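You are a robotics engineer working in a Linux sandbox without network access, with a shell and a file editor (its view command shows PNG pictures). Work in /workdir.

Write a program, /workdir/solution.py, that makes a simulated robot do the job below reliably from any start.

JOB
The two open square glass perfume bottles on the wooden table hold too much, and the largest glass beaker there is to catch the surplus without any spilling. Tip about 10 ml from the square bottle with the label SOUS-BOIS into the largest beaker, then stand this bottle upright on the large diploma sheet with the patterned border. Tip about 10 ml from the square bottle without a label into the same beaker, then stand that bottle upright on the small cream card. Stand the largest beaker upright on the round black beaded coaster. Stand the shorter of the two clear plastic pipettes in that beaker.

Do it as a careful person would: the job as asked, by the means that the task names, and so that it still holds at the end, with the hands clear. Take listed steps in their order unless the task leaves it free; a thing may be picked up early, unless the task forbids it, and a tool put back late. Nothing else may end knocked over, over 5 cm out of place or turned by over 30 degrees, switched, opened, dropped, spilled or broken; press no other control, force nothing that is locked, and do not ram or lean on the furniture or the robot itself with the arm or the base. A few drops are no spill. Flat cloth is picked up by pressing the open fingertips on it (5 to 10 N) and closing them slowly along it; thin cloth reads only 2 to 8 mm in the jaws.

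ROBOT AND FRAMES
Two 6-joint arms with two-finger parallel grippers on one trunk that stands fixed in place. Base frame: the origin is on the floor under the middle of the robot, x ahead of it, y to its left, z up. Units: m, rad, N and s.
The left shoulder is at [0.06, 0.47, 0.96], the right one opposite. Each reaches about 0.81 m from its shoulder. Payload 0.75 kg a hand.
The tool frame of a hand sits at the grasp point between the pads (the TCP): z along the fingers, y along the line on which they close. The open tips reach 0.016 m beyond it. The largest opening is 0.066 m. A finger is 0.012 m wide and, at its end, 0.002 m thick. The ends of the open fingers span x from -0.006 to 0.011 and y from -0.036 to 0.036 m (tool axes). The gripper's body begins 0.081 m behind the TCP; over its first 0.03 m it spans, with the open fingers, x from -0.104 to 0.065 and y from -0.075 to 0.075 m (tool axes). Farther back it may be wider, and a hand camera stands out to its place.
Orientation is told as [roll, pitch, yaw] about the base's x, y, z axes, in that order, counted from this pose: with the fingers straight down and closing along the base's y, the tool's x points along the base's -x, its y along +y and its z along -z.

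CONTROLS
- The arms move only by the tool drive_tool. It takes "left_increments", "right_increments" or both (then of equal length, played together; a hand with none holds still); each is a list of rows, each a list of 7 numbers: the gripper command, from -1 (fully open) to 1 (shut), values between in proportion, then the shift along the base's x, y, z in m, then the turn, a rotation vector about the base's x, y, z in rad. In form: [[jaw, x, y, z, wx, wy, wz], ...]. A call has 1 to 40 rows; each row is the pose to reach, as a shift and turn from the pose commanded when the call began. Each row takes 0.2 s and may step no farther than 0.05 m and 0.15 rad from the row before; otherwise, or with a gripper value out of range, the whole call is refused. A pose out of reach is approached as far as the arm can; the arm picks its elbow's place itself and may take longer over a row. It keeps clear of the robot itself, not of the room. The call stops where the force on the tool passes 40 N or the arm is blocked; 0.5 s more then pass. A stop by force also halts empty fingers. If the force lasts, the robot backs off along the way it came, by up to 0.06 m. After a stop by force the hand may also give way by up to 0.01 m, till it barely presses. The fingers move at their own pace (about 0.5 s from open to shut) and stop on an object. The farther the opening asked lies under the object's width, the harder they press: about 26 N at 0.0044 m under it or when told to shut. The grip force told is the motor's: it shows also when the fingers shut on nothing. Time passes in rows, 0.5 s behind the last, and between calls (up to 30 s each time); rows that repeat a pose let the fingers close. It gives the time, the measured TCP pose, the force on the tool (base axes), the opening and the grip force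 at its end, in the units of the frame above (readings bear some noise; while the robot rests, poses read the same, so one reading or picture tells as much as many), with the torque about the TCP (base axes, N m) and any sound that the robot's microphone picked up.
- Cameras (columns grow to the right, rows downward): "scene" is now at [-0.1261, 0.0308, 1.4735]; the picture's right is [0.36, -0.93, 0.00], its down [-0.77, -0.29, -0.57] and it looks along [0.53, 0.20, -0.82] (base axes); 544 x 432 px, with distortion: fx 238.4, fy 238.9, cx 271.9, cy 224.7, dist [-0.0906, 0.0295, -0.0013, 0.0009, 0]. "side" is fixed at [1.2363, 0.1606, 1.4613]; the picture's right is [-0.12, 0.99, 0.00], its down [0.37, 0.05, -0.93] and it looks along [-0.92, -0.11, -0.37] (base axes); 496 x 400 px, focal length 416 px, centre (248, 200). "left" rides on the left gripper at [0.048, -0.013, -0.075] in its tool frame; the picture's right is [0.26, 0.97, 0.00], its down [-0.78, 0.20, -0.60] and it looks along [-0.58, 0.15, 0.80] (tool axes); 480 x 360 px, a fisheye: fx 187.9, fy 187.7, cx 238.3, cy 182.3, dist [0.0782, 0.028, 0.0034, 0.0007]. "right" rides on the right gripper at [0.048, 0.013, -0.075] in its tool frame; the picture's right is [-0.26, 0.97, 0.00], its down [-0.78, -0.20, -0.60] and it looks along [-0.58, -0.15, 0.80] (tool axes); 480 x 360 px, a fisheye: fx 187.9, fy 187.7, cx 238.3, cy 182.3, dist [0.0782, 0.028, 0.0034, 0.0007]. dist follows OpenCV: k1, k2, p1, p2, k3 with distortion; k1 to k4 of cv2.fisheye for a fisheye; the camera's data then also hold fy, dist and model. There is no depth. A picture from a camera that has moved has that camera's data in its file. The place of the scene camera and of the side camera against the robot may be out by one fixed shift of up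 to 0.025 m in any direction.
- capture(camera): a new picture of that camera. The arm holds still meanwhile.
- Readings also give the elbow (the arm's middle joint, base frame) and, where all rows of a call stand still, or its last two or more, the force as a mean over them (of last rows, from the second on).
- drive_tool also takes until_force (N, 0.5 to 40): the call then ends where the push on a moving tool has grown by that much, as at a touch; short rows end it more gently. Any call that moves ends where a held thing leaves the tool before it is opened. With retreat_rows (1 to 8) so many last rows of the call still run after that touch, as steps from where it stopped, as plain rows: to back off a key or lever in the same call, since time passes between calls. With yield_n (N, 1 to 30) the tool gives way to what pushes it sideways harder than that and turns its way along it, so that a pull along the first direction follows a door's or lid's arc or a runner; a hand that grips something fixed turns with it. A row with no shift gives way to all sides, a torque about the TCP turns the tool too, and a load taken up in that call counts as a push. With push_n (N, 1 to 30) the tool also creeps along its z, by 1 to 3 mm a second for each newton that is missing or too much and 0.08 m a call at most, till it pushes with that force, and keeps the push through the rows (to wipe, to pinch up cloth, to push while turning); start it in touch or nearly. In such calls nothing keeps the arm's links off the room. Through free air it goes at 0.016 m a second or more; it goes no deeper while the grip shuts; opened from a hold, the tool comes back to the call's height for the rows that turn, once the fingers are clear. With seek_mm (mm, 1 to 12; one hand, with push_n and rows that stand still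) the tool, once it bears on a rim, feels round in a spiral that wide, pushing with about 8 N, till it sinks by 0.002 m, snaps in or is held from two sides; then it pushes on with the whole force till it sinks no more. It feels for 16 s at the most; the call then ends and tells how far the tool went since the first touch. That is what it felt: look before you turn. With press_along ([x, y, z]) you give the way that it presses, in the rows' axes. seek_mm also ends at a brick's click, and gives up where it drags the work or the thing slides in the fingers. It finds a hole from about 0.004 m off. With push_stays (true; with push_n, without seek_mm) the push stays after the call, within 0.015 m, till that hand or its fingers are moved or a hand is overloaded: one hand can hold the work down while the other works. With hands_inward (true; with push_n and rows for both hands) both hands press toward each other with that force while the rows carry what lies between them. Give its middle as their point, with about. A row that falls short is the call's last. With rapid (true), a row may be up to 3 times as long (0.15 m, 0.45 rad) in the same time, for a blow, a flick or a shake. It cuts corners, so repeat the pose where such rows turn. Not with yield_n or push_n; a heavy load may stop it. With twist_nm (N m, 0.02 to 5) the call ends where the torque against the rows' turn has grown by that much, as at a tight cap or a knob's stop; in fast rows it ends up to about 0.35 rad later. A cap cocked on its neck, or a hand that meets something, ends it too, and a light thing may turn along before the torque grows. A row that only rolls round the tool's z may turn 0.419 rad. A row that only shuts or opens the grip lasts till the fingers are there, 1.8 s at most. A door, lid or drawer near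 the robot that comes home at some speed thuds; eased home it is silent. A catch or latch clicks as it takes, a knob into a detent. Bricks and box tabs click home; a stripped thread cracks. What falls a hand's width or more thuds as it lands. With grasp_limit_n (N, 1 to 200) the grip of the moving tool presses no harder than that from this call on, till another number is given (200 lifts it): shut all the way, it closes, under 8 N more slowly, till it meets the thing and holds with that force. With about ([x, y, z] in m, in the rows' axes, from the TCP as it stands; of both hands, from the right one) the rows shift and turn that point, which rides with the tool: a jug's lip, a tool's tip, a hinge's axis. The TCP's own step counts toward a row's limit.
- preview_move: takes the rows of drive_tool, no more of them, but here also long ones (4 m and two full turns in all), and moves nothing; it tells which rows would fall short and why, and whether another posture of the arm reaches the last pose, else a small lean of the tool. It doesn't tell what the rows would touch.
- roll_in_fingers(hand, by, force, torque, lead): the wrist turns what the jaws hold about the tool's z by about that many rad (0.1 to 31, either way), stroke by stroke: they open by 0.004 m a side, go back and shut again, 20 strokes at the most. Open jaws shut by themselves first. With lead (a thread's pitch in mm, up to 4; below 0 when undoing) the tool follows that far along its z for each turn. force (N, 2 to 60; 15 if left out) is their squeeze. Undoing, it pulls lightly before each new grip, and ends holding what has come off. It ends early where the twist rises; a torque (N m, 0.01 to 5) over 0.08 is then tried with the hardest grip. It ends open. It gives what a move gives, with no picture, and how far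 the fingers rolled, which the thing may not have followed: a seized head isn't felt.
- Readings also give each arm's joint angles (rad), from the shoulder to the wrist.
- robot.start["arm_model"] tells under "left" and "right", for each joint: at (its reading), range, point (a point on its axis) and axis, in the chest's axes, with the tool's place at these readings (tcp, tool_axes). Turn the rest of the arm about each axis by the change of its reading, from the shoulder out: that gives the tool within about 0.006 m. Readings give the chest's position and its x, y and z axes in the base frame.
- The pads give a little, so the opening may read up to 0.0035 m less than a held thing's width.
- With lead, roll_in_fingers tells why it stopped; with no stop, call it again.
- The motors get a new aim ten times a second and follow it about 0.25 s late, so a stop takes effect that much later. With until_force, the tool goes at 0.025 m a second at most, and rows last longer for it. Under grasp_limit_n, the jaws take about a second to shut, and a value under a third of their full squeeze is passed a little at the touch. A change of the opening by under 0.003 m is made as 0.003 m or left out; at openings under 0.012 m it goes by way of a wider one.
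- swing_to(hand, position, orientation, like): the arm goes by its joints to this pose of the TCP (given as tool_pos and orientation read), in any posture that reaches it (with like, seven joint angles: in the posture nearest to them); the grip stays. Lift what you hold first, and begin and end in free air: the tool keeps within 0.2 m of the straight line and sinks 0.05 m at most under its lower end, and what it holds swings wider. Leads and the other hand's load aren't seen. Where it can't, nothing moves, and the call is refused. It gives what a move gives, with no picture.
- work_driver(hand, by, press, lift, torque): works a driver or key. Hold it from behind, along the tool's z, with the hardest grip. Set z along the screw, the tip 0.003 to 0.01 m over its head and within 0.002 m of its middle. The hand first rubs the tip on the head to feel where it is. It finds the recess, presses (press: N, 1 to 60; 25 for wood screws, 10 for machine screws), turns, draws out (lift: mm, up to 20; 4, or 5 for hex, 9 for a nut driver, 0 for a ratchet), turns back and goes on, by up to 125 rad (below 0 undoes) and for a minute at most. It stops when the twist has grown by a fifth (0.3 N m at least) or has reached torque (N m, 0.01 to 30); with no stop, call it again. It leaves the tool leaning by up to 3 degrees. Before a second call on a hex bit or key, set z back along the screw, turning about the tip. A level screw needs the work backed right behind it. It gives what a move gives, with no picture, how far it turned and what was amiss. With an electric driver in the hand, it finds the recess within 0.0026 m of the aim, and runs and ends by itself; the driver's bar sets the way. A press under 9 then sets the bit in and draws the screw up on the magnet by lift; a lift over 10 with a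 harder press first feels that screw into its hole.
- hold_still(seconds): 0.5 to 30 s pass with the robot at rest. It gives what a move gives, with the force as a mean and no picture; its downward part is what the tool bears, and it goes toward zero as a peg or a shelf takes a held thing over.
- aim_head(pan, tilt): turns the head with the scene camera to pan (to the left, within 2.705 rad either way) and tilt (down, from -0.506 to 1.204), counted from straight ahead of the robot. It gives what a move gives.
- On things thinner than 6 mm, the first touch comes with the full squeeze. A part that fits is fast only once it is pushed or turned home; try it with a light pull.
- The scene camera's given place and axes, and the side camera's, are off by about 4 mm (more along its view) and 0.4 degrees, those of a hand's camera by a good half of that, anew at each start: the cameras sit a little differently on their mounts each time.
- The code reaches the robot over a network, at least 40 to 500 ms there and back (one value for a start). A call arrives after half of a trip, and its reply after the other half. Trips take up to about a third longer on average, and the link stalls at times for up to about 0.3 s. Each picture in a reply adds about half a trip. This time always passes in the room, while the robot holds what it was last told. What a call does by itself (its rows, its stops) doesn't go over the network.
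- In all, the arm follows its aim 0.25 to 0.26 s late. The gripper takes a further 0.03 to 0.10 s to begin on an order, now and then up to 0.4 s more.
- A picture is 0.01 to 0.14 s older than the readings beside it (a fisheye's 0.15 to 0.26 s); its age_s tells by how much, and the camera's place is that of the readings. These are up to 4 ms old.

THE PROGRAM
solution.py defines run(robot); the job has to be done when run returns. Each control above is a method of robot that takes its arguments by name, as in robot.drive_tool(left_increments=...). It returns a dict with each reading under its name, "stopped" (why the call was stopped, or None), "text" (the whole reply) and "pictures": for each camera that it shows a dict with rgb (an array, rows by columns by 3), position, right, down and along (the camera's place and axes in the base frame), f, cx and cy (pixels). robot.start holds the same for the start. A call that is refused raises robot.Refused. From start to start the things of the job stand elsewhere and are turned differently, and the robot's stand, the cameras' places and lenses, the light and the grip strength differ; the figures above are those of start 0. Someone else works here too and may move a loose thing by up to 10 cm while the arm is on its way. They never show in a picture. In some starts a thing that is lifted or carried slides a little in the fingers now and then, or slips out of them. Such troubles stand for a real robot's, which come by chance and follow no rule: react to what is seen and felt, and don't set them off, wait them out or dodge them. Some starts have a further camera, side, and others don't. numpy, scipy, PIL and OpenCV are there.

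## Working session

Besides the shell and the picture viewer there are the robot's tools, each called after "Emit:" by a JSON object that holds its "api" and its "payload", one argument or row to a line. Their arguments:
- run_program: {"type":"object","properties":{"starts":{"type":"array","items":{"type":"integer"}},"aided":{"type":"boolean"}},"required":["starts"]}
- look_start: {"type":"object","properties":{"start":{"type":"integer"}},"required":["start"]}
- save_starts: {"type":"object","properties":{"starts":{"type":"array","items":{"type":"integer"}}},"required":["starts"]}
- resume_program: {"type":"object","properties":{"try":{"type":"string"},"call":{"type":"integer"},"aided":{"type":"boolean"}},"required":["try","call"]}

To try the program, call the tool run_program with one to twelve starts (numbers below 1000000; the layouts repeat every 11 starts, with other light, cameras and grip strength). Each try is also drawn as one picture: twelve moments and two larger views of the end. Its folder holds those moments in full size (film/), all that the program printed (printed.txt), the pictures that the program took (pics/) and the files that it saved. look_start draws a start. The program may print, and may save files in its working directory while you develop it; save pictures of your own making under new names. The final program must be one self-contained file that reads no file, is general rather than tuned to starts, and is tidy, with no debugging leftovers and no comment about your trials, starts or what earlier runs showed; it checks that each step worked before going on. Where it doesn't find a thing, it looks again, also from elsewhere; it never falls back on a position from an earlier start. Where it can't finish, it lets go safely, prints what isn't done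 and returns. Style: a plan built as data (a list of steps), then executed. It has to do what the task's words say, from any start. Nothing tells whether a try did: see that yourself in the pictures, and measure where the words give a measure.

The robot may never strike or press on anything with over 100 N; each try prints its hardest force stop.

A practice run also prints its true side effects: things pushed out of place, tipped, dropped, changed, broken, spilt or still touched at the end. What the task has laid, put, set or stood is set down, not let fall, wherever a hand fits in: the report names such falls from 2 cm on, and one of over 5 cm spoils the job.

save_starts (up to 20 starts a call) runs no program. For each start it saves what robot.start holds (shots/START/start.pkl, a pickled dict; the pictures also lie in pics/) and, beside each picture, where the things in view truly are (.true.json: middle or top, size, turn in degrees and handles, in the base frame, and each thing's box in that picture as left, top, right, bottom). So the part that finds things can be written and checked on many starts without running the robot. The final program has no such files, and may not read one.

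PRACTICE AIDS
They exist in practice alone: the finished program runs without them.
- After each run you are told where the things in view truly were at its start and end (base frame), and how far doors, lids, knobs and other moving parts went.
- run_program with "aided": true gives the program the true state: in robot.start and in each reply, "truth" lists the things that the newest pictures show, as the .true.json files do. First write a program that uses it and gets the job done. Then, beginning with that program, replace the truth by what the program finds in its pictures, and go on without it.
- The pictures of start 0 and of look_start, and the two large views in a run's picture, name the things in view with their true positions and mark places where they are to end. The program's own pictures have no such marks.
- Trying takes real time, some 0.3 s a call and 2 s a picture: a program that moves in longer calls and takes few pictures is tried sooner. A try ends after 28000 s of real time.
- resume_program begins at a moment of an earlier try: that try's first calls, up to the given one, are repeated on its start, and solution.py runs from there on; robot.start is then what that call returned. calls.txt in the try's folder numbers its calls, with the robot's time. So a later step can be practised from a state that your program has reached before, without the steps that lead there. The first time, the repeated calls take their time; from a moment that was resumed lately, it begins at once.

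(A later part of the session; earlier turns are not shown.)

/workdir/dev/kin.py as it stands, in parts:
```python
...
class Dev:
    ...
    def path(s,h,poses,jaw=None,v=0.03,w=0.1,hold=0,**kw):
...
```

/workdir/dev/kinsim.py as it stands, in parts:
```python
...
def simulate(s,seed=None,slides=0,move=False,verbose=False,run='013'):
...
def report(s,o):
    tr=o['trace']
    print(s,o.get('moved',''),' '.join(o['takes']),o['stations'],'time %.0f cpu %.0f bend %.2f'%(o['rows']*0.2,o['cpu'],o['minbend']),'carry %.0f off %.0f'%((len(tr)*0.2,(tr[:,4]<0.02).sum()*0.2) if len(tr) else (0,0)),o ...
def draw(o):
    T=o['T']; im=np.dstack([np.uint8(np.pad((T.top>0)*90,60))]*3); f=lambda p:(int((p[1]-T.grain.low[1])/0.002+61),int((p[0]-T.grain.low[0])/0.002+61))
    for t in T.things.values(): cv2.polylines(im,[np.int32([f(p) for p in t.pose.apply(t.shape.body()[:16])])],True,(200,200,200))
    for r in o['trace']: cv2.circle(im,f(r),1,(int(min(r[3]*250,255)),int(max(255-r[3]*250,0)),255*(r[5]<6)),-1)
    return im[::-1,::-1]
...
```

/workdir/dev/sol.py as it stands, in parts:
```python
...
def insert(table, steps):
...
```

```bash
cd /workdir/src; cat p45_hull.py p50_hand.py
```

```text
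# ---------------------------------------------------------------- room to move

def finger_corners(opening, side):
    """The corners of one finger in the tool frame."""
    return np.array([[x, side * (opening / 2 + out), z]
                     for z, half, thick in ((0.018, 0.008, 0.003), (-0.048, 0.034, 0.031), (-0.1, 0.034, 0.031))
                     for x in (-half, half) for out in (-0.002, thick)])


FINGER_BALLS = np.array([[0, 0.001, 0.01, 0.007], [0, 0.005, -0.008, 0.012], [-0.011, 0.01, -0.03, 0.012],
                         [0.011, 0.01, -0.03, 0.012], [-0.018, 0.014, -0.055, 0.016], [0.018, 0.014, -0.055, 0.016]])
PALM_BALLS = np.array([[0, y, -0.09, 0.028] for y in np.linspace(-0.055, 0.055, 5)]
                      + [[0.05, y, -0.083, 0.018] for y in (-0.013, 0.013)]
                      + [[-0.09, 0, -0.12, 0.04], [0, 0, -0.13, 0.045], [0, 0, -0.19, 0.05]])
CRUISE = 0.115


class Space:
    """The room that a hand has with this opening and load, and the postures and paths within it.

    Where it is touching things, those don't count, and fingers and load may reach the table.
    """

    def __init__(self, table, hand, opening, load=None, hold=None, touching=()):
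        self.arm, self.table, self.hold = hand.arm, table, hold
        self.tilt = load.grip.tilt if load else None
        finger = FINGER_BALLS + [0, opening / 2, 0, 0]
        carried = hold.inverse().apply(load.shape.body()) if load else np.zeros((0, 3))
        balls = np.r_[PALM_BALLS, finger, finger * [1, -1, 1, 1], np.pad(carried, ((0, 0), (0, 1)))]
        self.centres, self.radii = balls[:, :3], np.r_[[0.04] * 4, balls[:, 3]]
        self.floor = np.full(len(self.radii), table.z + 0.01)
        self.floor[4 + len(PALM_BALLS):] = table.z - 0.025 * bool(touching)
        blocks = [thing.block() for thing in table.things.values()
                  if thing.pose and thing is not load and thing not in touching]
        blocks += [(*other.arm.forward(other.home).p[:2], 0, 0.12, 0.12, 0.12, 2.0)
                   for other in table.hands if other is not hand]
        x, y, turn, self.length, self.width, self.corner, self.top = np.transpose(blocks)[..., None]
        self.place, self.spin = x + 1j * y, np.exp(-1j * turn)

    def balls(self, q):
        """The centres of the balls that make up forearm, hand and load."""
        elbow, tool = self.arm.chain(q)
        forearm = np.linspace(elbow, tool.backed(self.arm.tool).p, 4, endpoint=False)
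        return np.r_[forearm, tool.apply(self.centres)]

    def margin(self, q):
        """The least distance from forearm, hand and load to anything."""
        x, y, z = self.balls(q).T
        local = (x + 1j * y - self.place) * self.spin
        aside = np.hypot(np.maximum(np.abs(local.real) - self.length + self.corner, 0),
                         np.maximum(np.abs(local.imag) - self.width + self.corner, 0)) - self.corner
        above = z - self.top
        gaps = np.where((aside > 0) & (above > 0), np.hypot(aside, above), np.maximum(aside, above)).min(0)
        own_base = np.hypot(x - self.arm.shoulder[0], y - self.arm.shoulder[1]) - 0.07
        gaps[4:] = np.minimum(gaps, np.minimum(own_base, x - self.arm.shoulder[0]))[4:]
        return (np.minimum(np.minimum(gaps, z - self.floor), self.table.fence - x) - self.radii).min()

    def height(self, pose):
        """How high above the table the lowest part of hand and load is."""
        return (pose.apply(self.centres)[:, 2] - self.radii[4:]).min() - self.table.z

    def slant(self, pose):
        """The load's tilt as a share of the most that it may be carried at."""
        return np.arccos(np.clip((pose.R @ self.hold.R.T)[2, 2], -1, 1)) / self.tilt if self.tilt else 0

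    def hazard(self, pose):
        """How unfit a pose is for carrying: the load is tilted, or not well over the table's top."""
        if not self.tilt:
            return 0
        return 2 * self.slant(pose) ** 2 + 3 * max(1 - self.table.inland((pose @ self.hold.inverse()).p) / 0.04, 0)

    def ease(self, poses):
        """From 0 to 1, how roomy the tightest of these tool poses is; below 0 if one is impossible."""
        postures = []
        for pose in poses:
            postures.append(self.arm.inverse(pose))
            if postures[-1] is None or self.arm.comfort(postures[-1]) < 0.04:
                return -1
        if len(postures) > 1 and np.abs(np.diff(postures, axis=0)).max() > 1.2:
            return -1
        return min(1, *(min((self.arm.comfort(q) - 0.04) / 0.2, (self.margin(q) - 0.003) / 0.015) for q in postures))

    def stopovers(self, q, other):
        """Postures above this one and nearer to the shoulder, also turned and moved toward the other."""
        pose = self.arm.forward(q)
        out = heading(bearing(pose.p - self.arm.shoulder))
        poses = [pose.shifted(lift * UP - back * out) for lift in (0.04, 0.08, 0.13) for back in (0, 0.07)]
        pitch = np.arctan2(-pose.R[2, 2], -pose.R[2, 0])
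        for share, slope in itertools.product((0, 0.33, 0.66), {pitch, np.clip(pitch, 1.0, 1.5)}):
            between = q + share * (other - q)
            axes = hand_axes(bearing(self.arm.forward(between).R[:, 1]) - np.pi / 2, slope)
            wrists = self.arm.shoulder + np.outer((0.25, 0.36), heading(between[0]))
            for place in *(wrists + self.arm.tool * axes[:, 2]), pose.p + share * (self.arm.forward(other).p - pose.p):
                poses.append(Pose(place + (CRUISE + 0.025 - self.height(Pose(place, axes))) * UP, axes))
        return [q for q in map(self.arm.inverse, poses) if q is not None and self.arm.comfort(q) > 0.04]

    def route(self, start, goal, cruise):
        """A short and safe chain of postures to the goal that, away from its ends, keeps at the height cruise."""
        nodes = [start, goal] + self.stopovers(start, goal) + self.stopovers(goal, start)
        ends = [self.arm.forward(q) for q in (start, goal)]
        near = np.minimum(0.03, [self.margin(start) - 0.003, self.margin(goal) - 0.003])
        steepest = max(1, self.slant(ends[0]) + 0.05)

        def length(a, b):
            return np.linalg.norm((nodes[a] - nodes[b]) * [1, 1, 1, 0.4, 0.4, 0.3]) + 0.1 * (a != b)

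        def cost(a, b):
            hazards = []
            for q in np.linspace(nodes[a], nodes[b], int(np.abs(nodes[b] - nodes[a]).max() / 0.05) + 2)[1:]:
                pose = self.arm.forward(q)
                away = np.array([math.dist(end.p[:2], pose.p[:2]) for end in ends])
                if (self.slant(pose) > steepest or away.min() > 0.08 and self.height(pose) < cruise
                        or self.margin(q) < min(0.03, *(near + 0.15 * away))):
                    return math.inf
                hazards.append(self.hazard(pose))
            return length(a, b) * (1 + np.mean(hazards))

        queue, reached = [(0, 0, [0], True)], set()
        while queue and queue[0][0] < math.inf:
            _, spent, chain, priced = heapq.heappop(queue)
            last = chain[-1]
            if last in reached:
                continue
            if not priced:
                spent += cost(chain[-2], last)
                heapq.heappush(queue, (spent + length(last, 1), spent, chain, True))
            elif last == 1:
                return [nodes[n] for n in chain[1:]]
            else:
                reached.add(last)
                for n in set(range(len(nodes))) - reached:
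                    heapq.heappush(queue, (spent + length(last, n) + length(n, 1), spent, chain + [n], False))
        return None


# ---------------------------------------------------------------- moving a hand

class Trouble(Exception):
    """A step didn't work out."""


class Hand:
    """One arm and its gripper. Commands lead the soft joints by their sag and their friction."""
    FRICTION = np.array([0.0015, 0.012, 0.006, 0.001, 0.002, 0.001])
    WIDEST = 0.066

    def __init__(self, robot, side):
        self.robot, self.side, self.arm = robot, side, Kinematics(robot.start, side)
        self.read(robot.start)
        self.aim = self.home = self.readings
        self.sag, self.way = np.zeros(6), np.zeros(6)
        self.opening, self.load, self.hold = self.WIDEST, None, None

    def read(self, reply):
        self.readings = self.arm.inverse(told_pose(reply, self.side))
        self.gap = reply[self.side + "_finger_gap"]

    @property
    def joints(self):
        return self.readings + self.arm.offsets

    @property
    def pose(self):
        return self.arm.forward(self.joints)

    def posture(self, pose):
        posture = self.arm.inverse(pose)
        if posture is None:
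            raise Trouble(f"a pose is beyond the {self.side} arm's reach")
        return posture

    def rows_between(self, a, b):
        """The number of the longest rows allowed that lead from one posture to another."""
        step = self.arm.forward(b).offset_from(self.arm.forward(a))
        return max(np.linalg.norm(step[:3]) / 0.047, np.linalg.norm(step[3:]) / 0.14)

    def send(self, aims, **options):
        rows = [self.aim]
        for aim in aims:
            rows += list(np.linspace(rows[-1], aim, int(self.rows_between(rows[-1], aim)) + 2)[1:])
        jaw = 1 - 2 * self.opening / self.WIDEST
        for first in range(1, len(rows), 40):
            origin, part = self.arm.forward(self.aim), rows[first:first + 40]
            increments = [[jaw, *map(float, self.arm.forward(q).offset_from(origin))] for q in part]
            reply = self.robot.drive_tool(**{self.side + "_increments": increments}, **options)
            self.read(reply)
            self.aim = part[-1]
            if reply["stopped"]:
                self.aim, self.way = self.readings, np.zeros(6)
                raise Trouble(f"the {self.side} arm stopped: {reply['stopped']}")
            if self.load and not self.feels(self.load):
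                raise Trouble(f"the {self.load.name} has left the fingers")

    def follow(self, postures, pace=0.6, touching=False):
        """Glide through these postures, at most at this share of the full speed."""
        postures = np.array([self.joints, *postures])
        length = np.cumsum([0] + [self.rows_between(a, b) + 1e-6 for a, b in zip(postures, postures[1:])])
        share = np.linspace(0, 1, int(1.5 * length[-1] / pace) + 3)[1:]
        way_points = np.transpose([np.interp(share ** 2 * (3 - 2 * share) * length[-1], length, joint)
                                   for joint in postures.T])
        aims = []
        for before, q in zip([postures[0], *way_points], way_points):
            self.way = np.clip(self.way + (q - before) / 0.0015, -1, 1)
            aims.append(q - self.arm.offsets - self.sag + self.FRICTION * self.way)
        self.send(aims + aims[-1:])
        if not touching:
            self.sag = self.readings - self.aim + self.FRICTION * self.way

    def slide(self, pose, pace=0.25, touching=False):
        """Move the tool to a pose in a straight line."""
        start = self.pose
        step = pose.offset_from(start)
        self.follow([self.posture(start.nudged(step * share)) for share in np.linspace(0, 1, 9)[1:]], pace, touching)

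    def settle(self, pose, tolerance=0.002, touching=False):
        """Correct what is left of the tool's error at a pose."""
        for _ in range(3):
            if np.linalg.norm(self.pose.offset_from(pose) * [1, 1, 1, 0.1, 0.1, 0.1]) > tolerance:
                self.slide(pose, touching=touching)

    def lower(self, pose):
        """Go down in short steps, to this pose and a little past it, till the load is borne."""
        lags = [0.002]
        for height in np.arange(0.02, -0.016, -0.005):
            self.slide(pose.shifted(height * UP), touching=True)
            lags.append(self.pose.p[2] - pose.p[2] - height)
            if len(lags) > 2 and lags[-1] > max(min(lags), 0) + 0.0035:
                return

    def grip(self, opening, force=200):
        self.opening = opening
        self.send([self.aim] * 6, grasp_limit_n=force)

    def wait(self, seconds):
        self.read(self.robot.hold_still(seconds=seconds))

    def feels(self, thing):
        return thing.grip.width[0] < self.gap < thing.grip.width[1]
```

```bash
cd /workdir/src; cat p60_bench.py p70_ways.py
```

```text
# ---------------------------------------------------------------- knowing the table

class Table:
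    """The table and its things, with the moving and looking that keeps this knowledge fresh.

    Things are sought within the window, and the hands stay short of the clutter behind the fence.
    """
    PLAY = 0.004

    def __init__(self, robot, things):
        self.robot, self.things = robot, {thing.name: thing for thing in things}
        self.hands = [Hand(robot, side) for side in SIDES]
        self.z = self.fence = self.window = self.top = self.grain = self.head_pose = None
        self.views = []

    def holder(self, thing):
        return next((hand for hand in self.hands if hand.load is thing), None)

    @property
    def covered(self):
        """The things that others stand on."""
        return [under for under, over in itertools.permutations(self.things.values(), 2)
                if not self.holder(over) and under.shape.height < 0.03 < over.shape.height
                and over.pose.p[2] > under.pose.p[2] and under.inset(over.pose.p) > 0]

    def nearest(self, point):
        return min(self.hands, key=lambda hand: np.linalg.norm(hand.pose.p - point))

    def inland(self, points):
        """How far these points lie from the table's edge and from things that aren't the job's."""
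        i, j = np.moveaxis((points[..., :2] - self.grain.low) / self.grain.STEP + 1.5, -1, 0).astype(int)
        return self.top[np.clip(i, 0, len(self.top) - 1), np.clip(j, 0, self.top.shape[1] - 1)]

    def space(self, hand):
        return Space(self, hand, hand.gap, hand.load, hand.hold)

    def travel(self, hand, posture):
        space = self.space(hand)
        route = space.route(hand.joints, posture, CRUISE) or space.route(hand.joints, posture, 0)
        if route is None:
            raise Trouble(f"there is no way for the {hand.side} arm")
        corners = [hand.joints, *route]
        hand.follow([q for a, b in zip(corners, corners[1:]) for q in np.linspace(a, b, 12)[1:]],
                    0.5 if hand.load else 0.85)

    def park(self, hand):
        if np.abs(hand.readings - hand.home).max() > 0.1:
            self.travel(hand, hand.home + hand.arm.offsets)

    def go(self, hand, pose):
        """Bring the tool to a pose through free air, with the other arm out of the way."""
        for other in self.hands:
            if other is not hand:
                self.park(other)
        self.travel(hand, hand.posture(pose))

    def look(self, hand):
        view = View(self.robot.capture(camera=hand.side)["pictures"][hand.side], hand.arm)
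        tool = view.pose @ hand.arm.lens().inverse()
        for side in -1, 1:
            view.hide(tool.apply(finger_corners(hand.gap, side)))
        if hand.load:
            view.hide((tool @ hand.hold.inverse()).apply(hand.load.shape.body()[::2] * [1.1, 1.1, 1]))
        if self.grain:
            self.grain.locate(view, 3, 0.0015, 0.004)
        return view

    def look_down(self):
        """The head's picture, with what the arms cover marked as unseen."""
        view = View(self.robot.capture(camera="scene")["pictures"]["scene"])
        view.pose = self.head_pose
        for hand in self.hands:
            space = self.space(hand)
            balls = space.balls(hand.joints)
            centres = np.r_[np.linspace(hand.arm.shoulder, balls[0], 6), balls]
            for centre, radius in zip(centres, np.r_[[0.04] * 6, space.radii]):
                size = view.focal[0] * (1.2 * radius + 0.012) / np.linalg.norm(centre - view.pose.p)
                cv2.circle(view.free, view.project(centre).astype(int).tolist(), int(size), 0, -1)
        return view

    def viewpoints(self, hand, target, distances, slopes):
        """Tool poses, high over all things, from which the camera sees the target past fingers and load."""
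        space, eye, poses = self.space(hand), hand.arm.mount.p, []
        sight = unit(np.array([-0.15, 0, 1]))
        if hand.load:
            sight = unit(np.array([-0.05, 0.5 * np.sign(eye[1] - hand.hold.inverse().p[1]), 1]))
        for azimuth, slope, distance in itertools.product(AZIMUTHS, slopes, distances):
            axes = hand_axes(azimuth, slope)
            pose = Pose(target - axes @ (distance * sight + eye), axes)
            q = hand.arm.inverse(pose)
            if (q is not None and hand.arm.comfort(q) > 0.12 and space.slant(pose) < 0.9
                    and space.height(pose) > CRUISE and space.margin(q) > 0.03):
                poses.append(pose)
        return poses

    def tour(self, hand, targets, distances, count):
        """Pictures of the targets from postures that are as unlike each other as can be."""
        poses = [pose for target in targets
                 for pose in self.viewpoints(hand, target, distances, (1.0, 1.25, 1.5, 2.0, 2.25))]
        if not poses:
            return []
        traits = np.array([np.r_[hand.posture(pose) * [1.5, 1, 1, 0.7, 0.7, 0.5], 3 * pose.p] for pose in poses])
        chosen = [np.linalg.norm(traits - traits.mean(0), axis=1).argmin()]
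        while len(chosen) < min(count, len(poses)):
            chosen.append(np.linalg.norm(traits[:, None] - traits[chosen], axis=-1).min(1).argmax())
        views = []
        for n in sorted(chosen, key=lambda n: traits[n, 5]):
            self.go(hand, poses[n])
            views.append(self.look(hand))
        return views

    def overview(self):
        """The head's picture of the job, and the rough poses of coaster, diploma and card in it."""
        picture = self.robot.start["pictures"]["scene"]
        for pan in 0, 0.5, -0.5, None:
            head = View(picture)
            coaster = guess_coaster(head)
            if coaster:
                low, high = coaster.p[:2] - [0.25, 0.55], coaster.p[:2] + [0.3, 0.55]
                sheets = {shape: detect(shape, [head], low, high, coaster.p[2])[0] for shape in (DIPLOMA, CARD)}
                if all(fit > shape.least for shape, (fit, _) in sheets.items()):
                    return head, [coaster] + [pose for _, pose in sheets.values()]
            if pan is not None:
                self.robot.aim_head(pan=pan, tilt=0.9)
                picture = self.robot.capture(camera="scene")["pictures"]["scene"]
        raise Trouble("the job's table isn't in sight")

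    def survey(self):
        """Calibrate the arms on the table and find all things."""
        head, marks = self.overview()
        places = np.array([pose.p for pose in marks])
        low, high, z = places.min(0)[:2], places.max(0)[:2], places[0, 2]
        self.z, self.fence = z + 0.015, high[0] + 0.1
        self.window = low - [0.14, 0.28], high + [0.08, 0.2]
        targets = [np.array([0.7 * low[0] + 0.3 * high[0], y, z]) for y in np.linspace(low[1] - 0.15, high[1], 5)]
        views = [view for hand in self.hands for view in self.tour(hand, targets, [0.27], 9)]
        for shift in -0.01, 0.015, -0.04:
            grain, share = calibrate([hand.arm for hand in self.hands], head, views,
                                     self.window[0], self.window[1] + [0.12, 0], z + shift)
            if share > 0.7:
                break
        else:
            raise Trouble("the hands' pictures don't match the head's")
        self.grain, self.z, self.head_pose, self.fence = grain, grain.z, head.pose, high[0] + 0.09
        self.views = views + [head]
        missed = [thing for thing in self.things.values()
                  if not self.place(thing, self.spot(thing, self.views, *self.window))]
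        for thing in missed:
            self.find(thing)
        covered = np.any([thing.inset(grain.grid[::2, ::2]) > -0.01 for thing in self.things.values()], 0)
        top = cv2.medianBlur(np.uint8(covered | (grain.agreement > 2)), 15)
        self.top = grain.STEP * cv2.distanceTransform(np.pad(top, 1), cv2.DIST_L2, 5)

    def spot(self, thing, views, low, high):
        """The thing's pose in the views, at a place that no other thing of its looks has taken, or None."""
        rivals = [other for other in self.things.values()
                  if other is not thing and other.pose and other.shape.looks == thing.shape.looks
                  and other.shape.height > 0.005 and not self.holder(other)]
        return next((pose for fit, pose in detect(thing.shape, views, low, high, self.level_of(thing), 4)
                     if fit > thing.shape.least and all(other.inset(pose.p) < -0.006 for other in rivals)), None)

    def level_of(self, thing):
        return thing.pose.p[2] if thing.pose else self.z

    def place(self, thing, pose):
        """Note the thing's pose, if there is one, and tell whether there is."""
        if pose:
            thing.pose = pose
            self.fence = max(self.fence, pose.apply(thing.shape.body())[:, 0].max() + 0.04)
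        return bool(pose)

    def find(self, thing):
        """Look for a thing from several sides: where it last was, then all over the table."""
        low, high = self.window
        hands = [hand for hand in self.hands if hand.load] or self.hands
        if thing.pose:
            last = thing.pose.p
            hand = min(hands, key=lambda hand: np.linalg.norm(hand.arm.shoulder - last))
            views = self.tour(hand, [last], [0.28, 0.34], 4) + [self.look_down()]
            if self.place(thing, self.spot(thing, views, last[:2] - 0.12, last[:2] + 0.12)):
                return
        targets = [np.array([(low[0] + high[0]) / 2, y, self.z]) for y in np.linspace(low[1], high[1], 7)]
        views = [view for hand in hands for view in self.tour(hand, targets, [0.3], 7)] + [self.look_down()]
        if not self.place(thing, self.spot(thing, views, low, high)):
            raise Trouble(f"the {thing.name} can't be found")

    def confirm(self, thing, views, closely):
        """Whether the views let the thing be where it is believed.

        Looking closely, a place nearby that fits better is noted, and one farther off raises doubt.
        """
        fit, share = presence(thing.shape, views, thing.pose)
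        other = closely and self.spot(thing, views, thing.pose.p[:2] - 0.11, thing.pose.p[:2] + 0.11)
        shift = np.linalg.norm(other.p - thing.pose.p) if other else 0
        if shift > self.PLAY and presence(thing.shape, views, other)[0] > fit + 0.05:
            return shift < 0.012 and self.place(thing, other)
        return share < 0.6 or fit > 0.8 * thing.shape.least

    def verify(self, target, reach, views):
        """Make sure of the things within reach of the target point, and tell whether the views were enough.

        It is trouble if one of the things has moved.
        """
        near = {thing: thing.pose for thing in self.things.values()
                if thing.upright and not self.holder(thing)
                and thing.inset(target) > -reach * (thing not in self.covered)}
        missed = [thing for thing in near if not self.confirm(thing, views, thing.inset(target) > 0)]
        for thing in missed:
            self.find(thing)
        for thing, before in near.items():
            if np.linalg.norm(thing.pose.p - before.p) > self.PLAY:
                raise Trouble(f"the {thing.name} isn't where it was")
        return not missed

    def inspect(self, hand, target, toward):
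        """On the way toward a tool pose, look at the target point and make sure of the things round it."""
        goal, space = hand.posture(toward), self.space(hand)
        poses = self.viewpoints(hand, target, (0.19, 0.22, 0.25), (1.1, 1.3, 1.5, 1.8, 2.0))
        if hand.load or not poses:
            poses += self.viewpoints(hand, target, (0.25, 0.3, 0.35), (0.8, 0.95, 1.1, 1.3))
        if poses:
            self.go(hand, min(poses, key=lambda pose: np.linalg.norm(hand.posture(pose) - goal)
                              + 10 * np.linalg.norm(pose.p - target) + space.hazard(pose)))
        views = [self.look(hand), self.look_down()]
        self.verify(target, 0.18, views)
        return views


# ---------------------------------------------------------------- ways to use a held thing

LIFT = 0.045
GAUGING, ARRIVAL, STEEPEST = np.radians([51, 56, 61]), np.radians(70), np.radians(109)
LIP = np.array([0.006, 0, BOTTLE.height])
TIP = np.array([0.078, 0, 0.003])


@dataclass(frozen=True)
class Use:
    """What is to be done with a held thing: paths of its poses to choose from, each with a liking."""
    paths: list
    lets_go: bool = True


def descent(pose):
    return [pose.shifted(LIFT * UP), pose]


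def standing_on(thing, support):
    """Upright on the support, best in its middle and with no overhang."""
    room = np.maximum(np.array(support.shape.block()[:2]) - np.abs(thing.shape.outline).max() - 0.025, 0)
    paths = []
    for offset, turn in itertools.product({(x * room[0], y * room[1]) for x in (-1, 0, 1) for y in (-1, 0, 1)},
                                          AZIMUTHS):
        pose = support.pose @ standing(offset, support.shape.floor, turn)
        overhang = max(0.005 - support.inset(pose.apply(thing.shape.body())).min(), 0)
        paths.append((descent(pose), -8 * np.hypot(*offset) - 50 * overhang))
    return Use(paths)


def leaning_in(beaker):
    """The pipette, tip first through the middle of the beaker's mouth, to lean toward the rim."""
    paths = []
    for azimuth, lean in itertools.product(AZIMUTHS, (-0.4, 0.4)):
        axes = about_z(azimuth) @ about_y(np.pi / 2 - lean)
        tips = (BEAKER.height + 0.02) * UP, 0.019 * np.sign(lean) * heading(azimuth) + BEAKER.floor * UP
        paths.append(([Pose(beaker.pose.p + tip - axes @ TIP, axes) for tip in tips], 0))
    return Use(paths)


def tipped(beaker, azimuth, tilt):
    """A bottle tilted over its narrow face, its lip over the beaker's middle and its body just clear."""
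    axes = about_z(azimuth) @ about_y(tilt)
    below = LIP[2] * max(np.cos(tilt), 0) + (BOTTLE.block()[0] - LIP[0]) * np.sin(tilt)
    return Pose(beaker.pose.p + (BEAKER.height + 0.02 + below) * UP - axes @ LIP, axes)


def tipping_into(beaker):
    return Use([([tipped(beaker, azimuth, tilt) for tilt in np.linspace(ARRIVAL, STEEPEST, 3)], 0)
                for azimuth in AZIMUTHS], lets_go=False)


def best_path(table, hand, thing, hold, use):
    """The score of the best path for this hold and that path, or None if there is no possible one."""
    under = [other for other in table.things.values()
             if other is thing or any(other.inset(path[-1].p) > 0 for path, _ in use.paths[:1])]
    loaded = Space(table, hand, np.mean(thing.grip.width), thing, hold, under if use.lets_go else ())
    opened = Space(table, hand, thing.grip.opening, touching=[thing])
    best = None
    for path, liking in use.paths:
        if best and best[0] >= 1 + liking:
            continue
        tools = [pose @ hold for pose in path]
        ease = loaded.ease(tools)
        if ease > 0 and use.lets_go:
            ease = min(ease, opened.ease([tools[-1], tools[-1].backed(thing.grip.back)]))
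        if ease > 0 and (not best or ease + liking > best[0]):
            best = ease + liking, path
    return best


def grasps(space, thing, pose, hold):
    """The ways to take the thing at this pose with this hold: their ease, and its pose turned to suit."""
    for turn in np.arange(0, 6, thing.shape.period):
        turned = Pose(pose.p, pose.R @ about_z(turn))
        tool = turned @ hold
        ease = space.ease([tool.backed(thing.grip.back), tool, tool.shifted(LIFT * UP)])
        if ease > 0:
            yield ease, turned


def worth(table, hand, thing, hold, uses):
    """How well a hold serves these uses in their order, up to the first that it can't."""
    total = 0
    for use in uses:
        found = best_path(table, hand, thing, hold, use)
        if not found:
            break
        total += 2 + found[0]
    return total


def bare_places(table, thing):
    """Places with the table under and round the thing, and no other thing close by."""
    radius, places = np.abs(thing.shape.outline).max(), table.grain.grid[::16, ::16].astype(float)
    free = (table.inland(places) > radius + 0.018) & (places[..., 0] + radius < table.fence - 0.05)
    for other in set(table.things.values()) - {thing}:
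        free &= other.inset(places) < -radius - min(other.shape.height, 0.01)
    return places[free]


def relaying(table, thing, uses):
    """Down on the bare table, where a hand can take the thing anew with a hold that serves the uses."""
    spaces = {hand: Space(table, hand, thing.grip.opening, touching=[thing]) for hand in table.hands}
    wanted = [(worth(table, hand, thing, hold, uses), liking, spaces[hand], hold)
              for hand in table.hands for hold, liking in thing.grip.holds]
    wanted = sorted((entry for entry in wanted if entry[0] > 0 or not uses), key=lambda entry: -sum(entry[:2]))[:12]
    paths = []
    for place, turn in itertools.product(bare_places(table, thing), AZIMUTHS[::2]):
        pose = standing(place, table.z, turn)
        score = next((value + liking + ease for value, liking, space, hold in wanted
                      for ease, _ in grasps(space, thing, pose, hold)), None)
        if score:
            paths.append((descent(pose), score))
    return Use(sorted(paths, key=lambda path: -path[1]))


def pouring_ease(table, bottle, beaker):
    use = tipping_into(beaker)
    return max(worth(table, hand, bottle, hold, [use]) for hand in table.hands for hold, _ in bottle.grip.holds[1::2])


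def within_reach(table, beaker, bottle):
    """The beaker down on the bare table, where the bottle can be tipped into it."""
    paths = []
    for place in bare_places(table, beaker):
        ease = pouring_ease(table, bottle, replace(beaker, pose=standing(place, table.z, 0)))
        paths += [(descent(standing(place, table.z, turn)), 3 * ease) for turn in AZIMUTHS[::2] if ease > 0]
    return Use(paths)
```

```bash
cd /workdir/src; cat p80_skills.py p90_run.py
```

```text
# ---------------------------------------------------------------- skills

def read_labels(table, labelled, plain):
    """Give each of the two bottles the right one of their places, by the label that one of them bears."""
    faces = [(bottle, side) for bottle in (labelled, plain) for side in (1, -1)]

    def middle(bottle, side):
        return bottle.pose.apply([0, side * 0.017, 0.029])

    def clarity(eye, bottle, side):
        sight = eye - middle(bottle, side)
        return side * bottle.pose.R[:, 1] @ sight / (sight @ sight)

    def likeness(face):
        return max([label_likeness(view, face[0].pose, face[1]) for view in table.views
                    if clarity(view.pose.p, *face) > 1.3], default=0)

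    for slopes in (0.7, 0.9, 1.1, 2.15, 2.45), (1.0, 1.2, 2.0, 2.2):
        for face in sorted(faces, key=likeness, reverse=True):
            if likeness(max(faces, key=likeness)) > 0.65:
                break
            options = [(hand, pose) for hand in table.hands
                       for pose in table.viewpoints(hand, middle(*face), (0.18, 0.22, 0.26), slopes)]
            if options:
                hand, pose = max(options, key=lambda option: clarity((option[1] @ option[0].arm.mount).p, *face))
                table.go(hand, pose)
                table.views.append(table.look(hand))
    best = max(faces, key=likeness)
    if likeness(best) < 0.5:
        table.find(labelled)
        table.find(plain)
        raise Trouble("neither bottle shows a label")
    if best[0] is plain:
        labelled.pose, plain.pose = plain.pose, labelled.pose


def take(table, thing, uses):
    """Pick the thing up with the hand and the hold that serve the uses best."""
    options = []
    for hand in table.hands:
        space = Space(table, hand, thing.grip.opening, touching=[thing])
        for hold, liking in thing.grip.holds:
            for ease, pose in grasps(space, thing, thing.pose, hold):
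                options.append((ease + liking + worth(table, hand, thing, hold, uses), hand, hold, pose))
    if not options:
        raise Trouble(f"no hand can take the {thing.name}")
    _, hand, hold, pose = max(options, key=lambda option: option[0])
    tool = pose @ hold
    before = tool.backed(thing.grip.back)
    table.inspect(hand, thing.pose.p + thing.shape.level * UP, before)
    hand.grip(thing.grip.opening)
    table.go(hand, before)
    hand.settle(before)
    hand.slide(tool)
    hand.settle(tool, 0.0025, touching=True)
    error = tool.inverse() @ hand.pose
    hand.grip(0, thing.grip.force)
    if not hand.feels(thing):
        raise Trouble(f"the fingers have missed the {thing.name}")
    hand.load, hand.hold = thing, hold @ small_pose(np.r_[error.p, rotvec(error.R)] * [1, 0, 1, 0, 1, 0])
    hand.slide(tool.shifted(LIFT * UP))
    return hand


def set_down(table, hand, use):
    """Lower the held thing till it is borne, let it go and draw back."""
    thing = hand.load
    found = best_path(table, hand, thing, hand.hold, use)
    if not found:
        raise Trouble(f"there is no place for the {thing.name}")
    above, rest = found[1]
    table.inspect(hand, np.r_[rest.p[:2], table.z + 0.02], above @ hand.hold)
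    table.go(hand, above @ hand.hold)
    hand.settle(above @ hand.hold, 0.004)
    goal = rest @ hand.hold
    hand.lower(goal)
    thing.pose = rest.shifted((hand.pose.p - goal.p) * [1, 1, 0])
    hand.load = None
    hand.grip(thing.grip.opening)
    hand.slide(goal.backed(thing.grip.back))


def put_away(table, thing):
    """If the thing is held, set it down on the bare table."""
    if table.holder(thing):
        set_down(table, table.holder(thing), relaying(table, thing, []))


def hold_for(table, thing, uses):
    """The hand that holds the thing fit for the first use, after setting it down and taking it anew if need be."""
    for _ in range(3):
        hand = table.holder(thing) or take(table, thing, uses)
        if best_path(table, hand, thing, hand.hold, uses[0]):
            return hand
        set_down(table, hand, relaying(table, thing, uses))
    raise Trouble(f"the {thing.name} can't be held as the step needs")


def tilt_leaving(millilitres):
    """The tilt at which a bottle runs dry with this much left in it."""
    return np.radians(95 + (29.3 - millilitres) / 0.89)


class Pour:
    """The tipping of a held bottle over the beaker.

    The bottle is gauged at a station beside the beaker, from which the camera sees the beaker too.
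    A station pairs the way that the bottle tips with its offset from the beaker.
    """
    OFFSETS = [(0.07, 0.07, 0.01), (0.07, -0.07, 0.01), (0.11, 0.05, 0.01), (0.11, -0.05, 0.01), (0.13, 0, 0.01)]

    def __init__(self, table, hand, beaker):
        self.table, self.hand, self.beaker, self.station, self.views = table, hand, beaker, None, []
        self.unused = [(azimuth, about_z(azimuth) @ offset) for azimuth in AZIMUTHS for offset in self.OFFSETS]

    def tool(self, tilt, station=None):
        azimuth, offset = station or self.station
        share = np.clip((ARRIVAL - tilt) / (ARRIVAL - GAUGING[-1]), 0, 1)
        return tipped(self.beaker, azimuth, tilt).shifted(share * offset) @ self.hand.hold

    def ease(self, tilt, station=None):
        angles = GAUGING[0], GAUGING[-1], ARRIVAL, (ARRIVAL + tilt) / 2, tilt
        return self.table.space(self.hand).ease([self.tool(angle, station) for angle in angles])

    def backdrop(self, station):
        """How wide the bare wood is that the camera sees behind the bottle's floor."""
        tool = self.tool(GAUGING[1], station)
        eye, floor = (tool @ self.hand.arm.lens()).p, (tool @ self.hand.hold.inverse()).p
        point = eye + (floor - eye) * (eye[2] - self.table.z) / (eye[2] - floor[2])
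        return min(0.035, self.table.inland(point),
                   *(-thing.inset(point) for thing in self.table.things.values() if thing.shape.looks == "dark"))

    def arrive(self):
        """Go to the best station that is apart from those used so far."""
        eases = [(self.ease(STEEPEST, station), station) for station in self.unused]
        options = [(ease + 25 * self.backdrop(station), station) for ease, station in eases if ease > 0]
        if not options:
            raise Trouble(f"there is no place to gauge the {self.hand.load.name}")
        _, self.station = max(options, key=lambda option: option[0])
        self.unused = [other for other in self.unused if np.linalg.norm(other[1] - self.station[1]) > 0.035]
        self.table.go(self.hand, self.tool(GAUGING[0]))

    def sweep(self, tilt, pace=0.5):
        now = np.arccos((self.hand.pose @ self.hand.hold.inverse()).R[2, 2])
        self.hand.follow([self.hand.posture(self.tool(angle)) for angle in np.linspace(now, tilt, 25)[1:]], pace)

    def gauge(self):
        """Read anew how the bottle is held, and give the ml that it holds; where unclear, from another station."""
        readings = []
        for needed in 3, 3, 2:
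            if readings or not self.station:
                self.arrive()
            self.views = []
            for tilt in GAUGING:
                self.sweep(tilt)
                self.views.append(self.table.look(self.hand))
            bottle = HeldBottle(self.views, self.hand.arm.lens())
            self.hand.hold = bottle.hold(self.hand.hold)
            readings += [bottle.millilitres(view, self.hand.hold) for view in self.views]
            agreeing = max(([b for b in readings if abs(a - b) < 1.6] for a in readings), key=len)
            if len(agreeing) >= needed:
                return np.mean(agreeing)
        raise Trouble(f"the level in the {self.hand.load.name} can't be seen")

    def tip(self, tilt):
        """With the beaker seen in its place, tilt the bottle this far, let it run dry there and right it."""
        if not self.table.verify(self.beaker.pose.p, 0, self.views + [self.table.look_down()]):
            raise Trouble("the beaker had to be looked for")
        if self.ease(tilt) < -0.1:
            raise Trouble(f"the {self.hand.load.name} can't be tipped far enough")
        self.sweep(ARRIVAL)
        try:
            self.sweep(tilt, 0.3)
            self.hand.wait(3)
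        finally:
            self.sweep(ARRIVAL, 0.6)
        self.sweep(GAUGING[0])

    def dose(self, millilitres):
        """Pour till the bottle holds this much less than at first, topping up what is short."""
        bottle, left, bias = self.hand.load, self.gauge(), 0
        bottle.filled = bottle.filled or left
        wanted = bottle.filled - millilitres
        for _ in range(4):
            if left < wanted + 1.5:
                return
            hold = self.hand.hold
            self.tip(min(tilt_leaving(wanted + bias), STEEPEST))
            left = self.gauge()
            if np.linalg.norm(self.hand.hold.p - hold.p) < 0.003:
                bias -= 0.7 * min(left - wanted, 4)
        if left > wanted + 2.5:
            raise Trouble(f"too little has come out of the {bottle.name}")


# ---------------------------------------------------------------- the job

@dataclass(frozen=True)
class Step:
    action: str
    thing: str = "table"
    target: str = ""
    millilitres: float = 0


THINGS = {"diploma": DIPLOMA, "card": CARD, "coaster": COASTER, "long pipette": LONG_PIPETTE,
          "short pipette": SHORT_PIPETTE, "beaker": BEAKER, "labelled bottle": BOTTLE, "plain bottle": BOTTLE}

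PLAN = [
    Step("survey"),
    Step("tell apart", "labelled bottle", "plain bottle"),
    Step("pour", "labelled bottle", "beaker", millilitres=10),
    Step("stand", "labelled bottle", "diploma"),
    Step("pour", "plain bottle", "beaker", millilitres=10),
    Step("stand", "plain bottle", "card"),
    Step("stand", "beaker", "coaster"),
    Step("insert", "short pipette", "beaker"),
]

USES = {"pour": lambda thing, target: tipping_into(target), "stand": standing_on,
        "insert": lambda thing, target: leaning_in(target)}


def parties(table, step):
    return table.things[step.thing], table.things[step.target]


def uses_in(table, steps):
    """What the first step and the later ones do with the first step's thing."""
    return [USES[step.action](*parties(table, step)) for step in steps if step.thing == steps[0].thing]


def survey(table, steps):
    table.survey()


def tell_apart(table, steps):
    read_labels(table, *parties(table, steps[0]))


def pour(table, steps):
    bottle, beaker = parties(table, steps[0])
    if not pouring_ease(table, bottle, beaker):
        put_away(table, bottle)
        use = within_reach(table, beaker, bottle)
        set_down(table, hold_for(table, beaker, [use]), use)
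    Pour(table, hold_for(table, bottle, uses_in(table, steps)), beaker).dose(steps[0].millilitres)


def stand(table, steps):
    thing, support = parties(table, steps[0])
    if table.holder(thing) or support.inset(thing.pose.p) < min(support.shape.block()[1] - 0.012, 0.045):
        uses = uses_in(table, steps)
        set_down(table, hold_for(table, thing, uses), uses[0])
    hand = table.nearest(thing.pose.p)
    table.inspect(hand, thing.pose.p + thing.shape.level * UP, hand.pose)


def insert(table, steps):
    pipette, beaker = parties(table, steps[0])
    uses, mouth = uses_in(table, steps), beaker.pose.p + 0.12 * UP
    if table.holder(pipette) or beaker.inset(pipette.pose.p) < -0.01:
        set_down(table, hold_for(table, pipette, uses), uses[0])
    elif pipette.upright:
        pipette.pose = uses[0].paths[0][0][-1]
    hand = table.nearest(mouth)
    if not (shows_pipette(table.inspect(hand, mouth, hand.pose)[0], beaker.pose)
            or any(shows_pipette(view, beaker.pose) for view in table.tour(hand, [mouth], [0.22], 3))):
        pipette.pose = standing(beaker.pose.p, table.z, 0)
        table.find(pipette)
        raise Trouble(f"the {pipette.name} isn't in the beaker")


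ACTIONS = {"survey": survey, "tell apart": tell_apart, "pour": pour, "stand": stand, "insert": insert}


def recover(table):
    """After trouble: note what has left the fingers, and take the hands away from what they are close to."""
    for hand in table.hands:
        hand.wait(0.5)
        if hand.load and not hand.feels(hand.load):
            hand.load.pose = standing((hand.pose @ hand.hold.inverse()).p, table.z, bearing(hand.load.pose.R[:, 0]))
            hand.load = None
        if not hand.load and hand.opening == 0:
            hand.grip(0.052)
        away = hand.pose.shifted(LIFT * UP) if hand.load else hand.pose.backed(0.055)
        if table.z and table.space(hand).margin(hand.joints) < 0.012 and hand.arm.inverse(away) is not None:
            hand.slide(away)


def attempt(table, action, *arguments):
    """Do the action, anew after each setback unless they mount up, and tell whether it has worked."""
    setbacks = []
    while len(setbacks) < 10 and max(map(setbacks.count, setbacks), default=0) < 4:
        try:
            if setbacks:
                recover(table)
            action(table, *arguments)
            return True
        except (Trouble, table.robot.Refused) as trouble:
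            setbacks.append(str(trouble).splitlines()[0])
            print(f"Setback: {setbacks[-1]}.")
    return False


def withdraw(table):
    """Put down whatever is still held, and take the hands away."""
    for thing in table.things.values():
        put_away(table, thing)
    for hand in table.hands:
        table.park(hand)


def run(robot):
    table = Table(robot, [Thing(name, shape) for name, shape in THINGS.items()])
    steps = list(PLAN)
    while steps and attempt(table, ACTIONS[steps[0].action], steps):
        steps.pop(0)
    attempt(table, withdraw)
    for step in steps:
        print("Not done:", step.action, step.thing, "->", step.target)
```

```bash
cd /workdir/dev; sed -i 's/255\*(r\[5\]<6))/int(255*(r[5]<6)))/' kinsim.py; export OMP_NUM_THREADS=1 OPENBLAS_NUM_THREADS=1; (timeout 560 python kinsim.py a 0 1 2 3 4 5 > /tmp/k1.txt 2>&1 &  timeout 560 python kinsim.py b 6 7 8 9 10 > /tmp/k2.txt 2>&1; wait); cat /tmp/k1.txt /tmp/k2.txt; cat common.py
```

```text
0  l:L60 p:L55 b:L70 s:L55 ['e1.0/b35', 'e0.9/b35'] time 255 cpu 14 bend 0.74 carry 144 off 1 
1  l:R45 l:L50 p:L55 p:R40 b:R90 s:R65 ['e1.0/b35', 'e1.0/b35'] time 331 cpu 17 bend 0.67 carry 154 off 0 
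2  l:R55 p:R50 b:R90 s:R65 ['e1.0/b35', 'e1.0/b35'] time 264 cpu 29 bend 0.75 carry 145 off 0 
3  l:R35 p:R40 b:R90 s:R65 ['e1.0/b35', 'e1.0/b35'] time 274 cpu 16 bend 0.49 carry 150 off 0 
4  l:L60 p:L60 b:L70 s:L65 ['e1.0/b35', 'e1.0/b35'] time 236 cpu 9 bend 0.70 carry 125 off 0 
5  l:L70 p:L70 b:L60 s:L65 ['e0.5/b35', 'e0.5/b35'] time 223 cpu 5 bend 0.51 carry 114 off 17 
6  l:R45 p:R40 b:R90 s:R65 ['e1.0/b35', 'e1.0/b35'] time 242 cpu 7 bend 0.47 carry 122 off 0 
7  l:L50 l:R40 p:R40 b:R90 s:R65 ['e1.0/b35', 'e1.0/b35'] time 291 cpu 9 bend 0.51 carry 138 off 0 
8  l:L60 p:L60 b:L60 s:R55 ['e1.0/b35', 'e1.0/b35'] time 260 cpu 14 bend 0.77 carry 134 off 0 
9  l:L60 p:L60 b:L60 s:R55 ['e1.0/b35', 'e1.0/b35'] time 267 cpu 18 bend 0.74 carry 144 off 0 
10  l:L60 p:L60 b:L60 s:R55 ['e1.0/b35', 'e1.0/b35'] time 264 cpu 18 bend 0.71 carry 146 off 0 
import pickle, json, glob, os, numpy as np, cv2
def truth(s):
    out={}
    for f in glob.glob(f'/workdir/shots/{s}/pics/*.true.json'):
        for t in json.load(open(f))['things']:
            out[t['name']]=t
    return out
def start(s): return pickle.load(open(f'/workdir/shots/{s}/start.pkl','rb'))
def save(name,rgb,scale=1):
    im=rgb
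    if scale!=1: im=cv2.resize(rgb,None,fx=scale,fy=scale,interpolation=cv2.INTER_CUBIC)
    cv2.imwrite('/workdir/view/'+name+'.png',im[...,::-1] if im.ndim==3 else im)
def grid(ims,n):
    h=max(i.shape[0] for i in ims); w=max(i.shape[1] for i in ims)
    rows=(len(ims)+n-1)//n
    out=np.zeros((rows*h,n*w,3),np.uint8)
    for k,i in enumerate(ims):
        if i.ndim==2: i=np.dstack([i]*3)
        out[k//n*h:k//n*h+i.shape[0],k%n*w:k%n*w+i.shape[1]]=i
    return out
def shots(run,st='*'):
    return [pickle.load(open(f,'rb')) for f in sorted(glob.glob(glob.glob('/workdir/runs/%03d_start%s'%(run,st))[0]+'/d/*.pkl'))]
def label(im,t):
    im=np.ascontiguousarray(im).copy(); cv2.putText(im,str(t),(4,16),0,0.5,(255,255,0),1); return im
```

```bash
cd /workdir/dev; cat > t_k1.py <<'EOF'
from kinsim import *
for seed in range(int(sys.argv[1]),int(sys.argv[2])):
    for s in range(11):
        try:
            o=simulate(s,seed*100+s,slides=0.3*(seed%2),move=True); print(seed,end=' '); report(s,o)
        except Exception: print(seed,s,'EXC',traceback.format_exc(),flush=True)
EOF
export OMP_NUM_THREADS=1 OPENBLAS_NUM_THREADS=1; nohup python t_k1.py 0 10 > /tmp/ks1.txt 2>&1 &
cat > /workdir/solution.py <<'EOF'
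import sys; sys.path.insert(0,'/workdir/dev')
from wrap import run
EOF
cp /workdir/dev/sol.py /workdir/dev/sol_014.py
```

```text
(no output)
```

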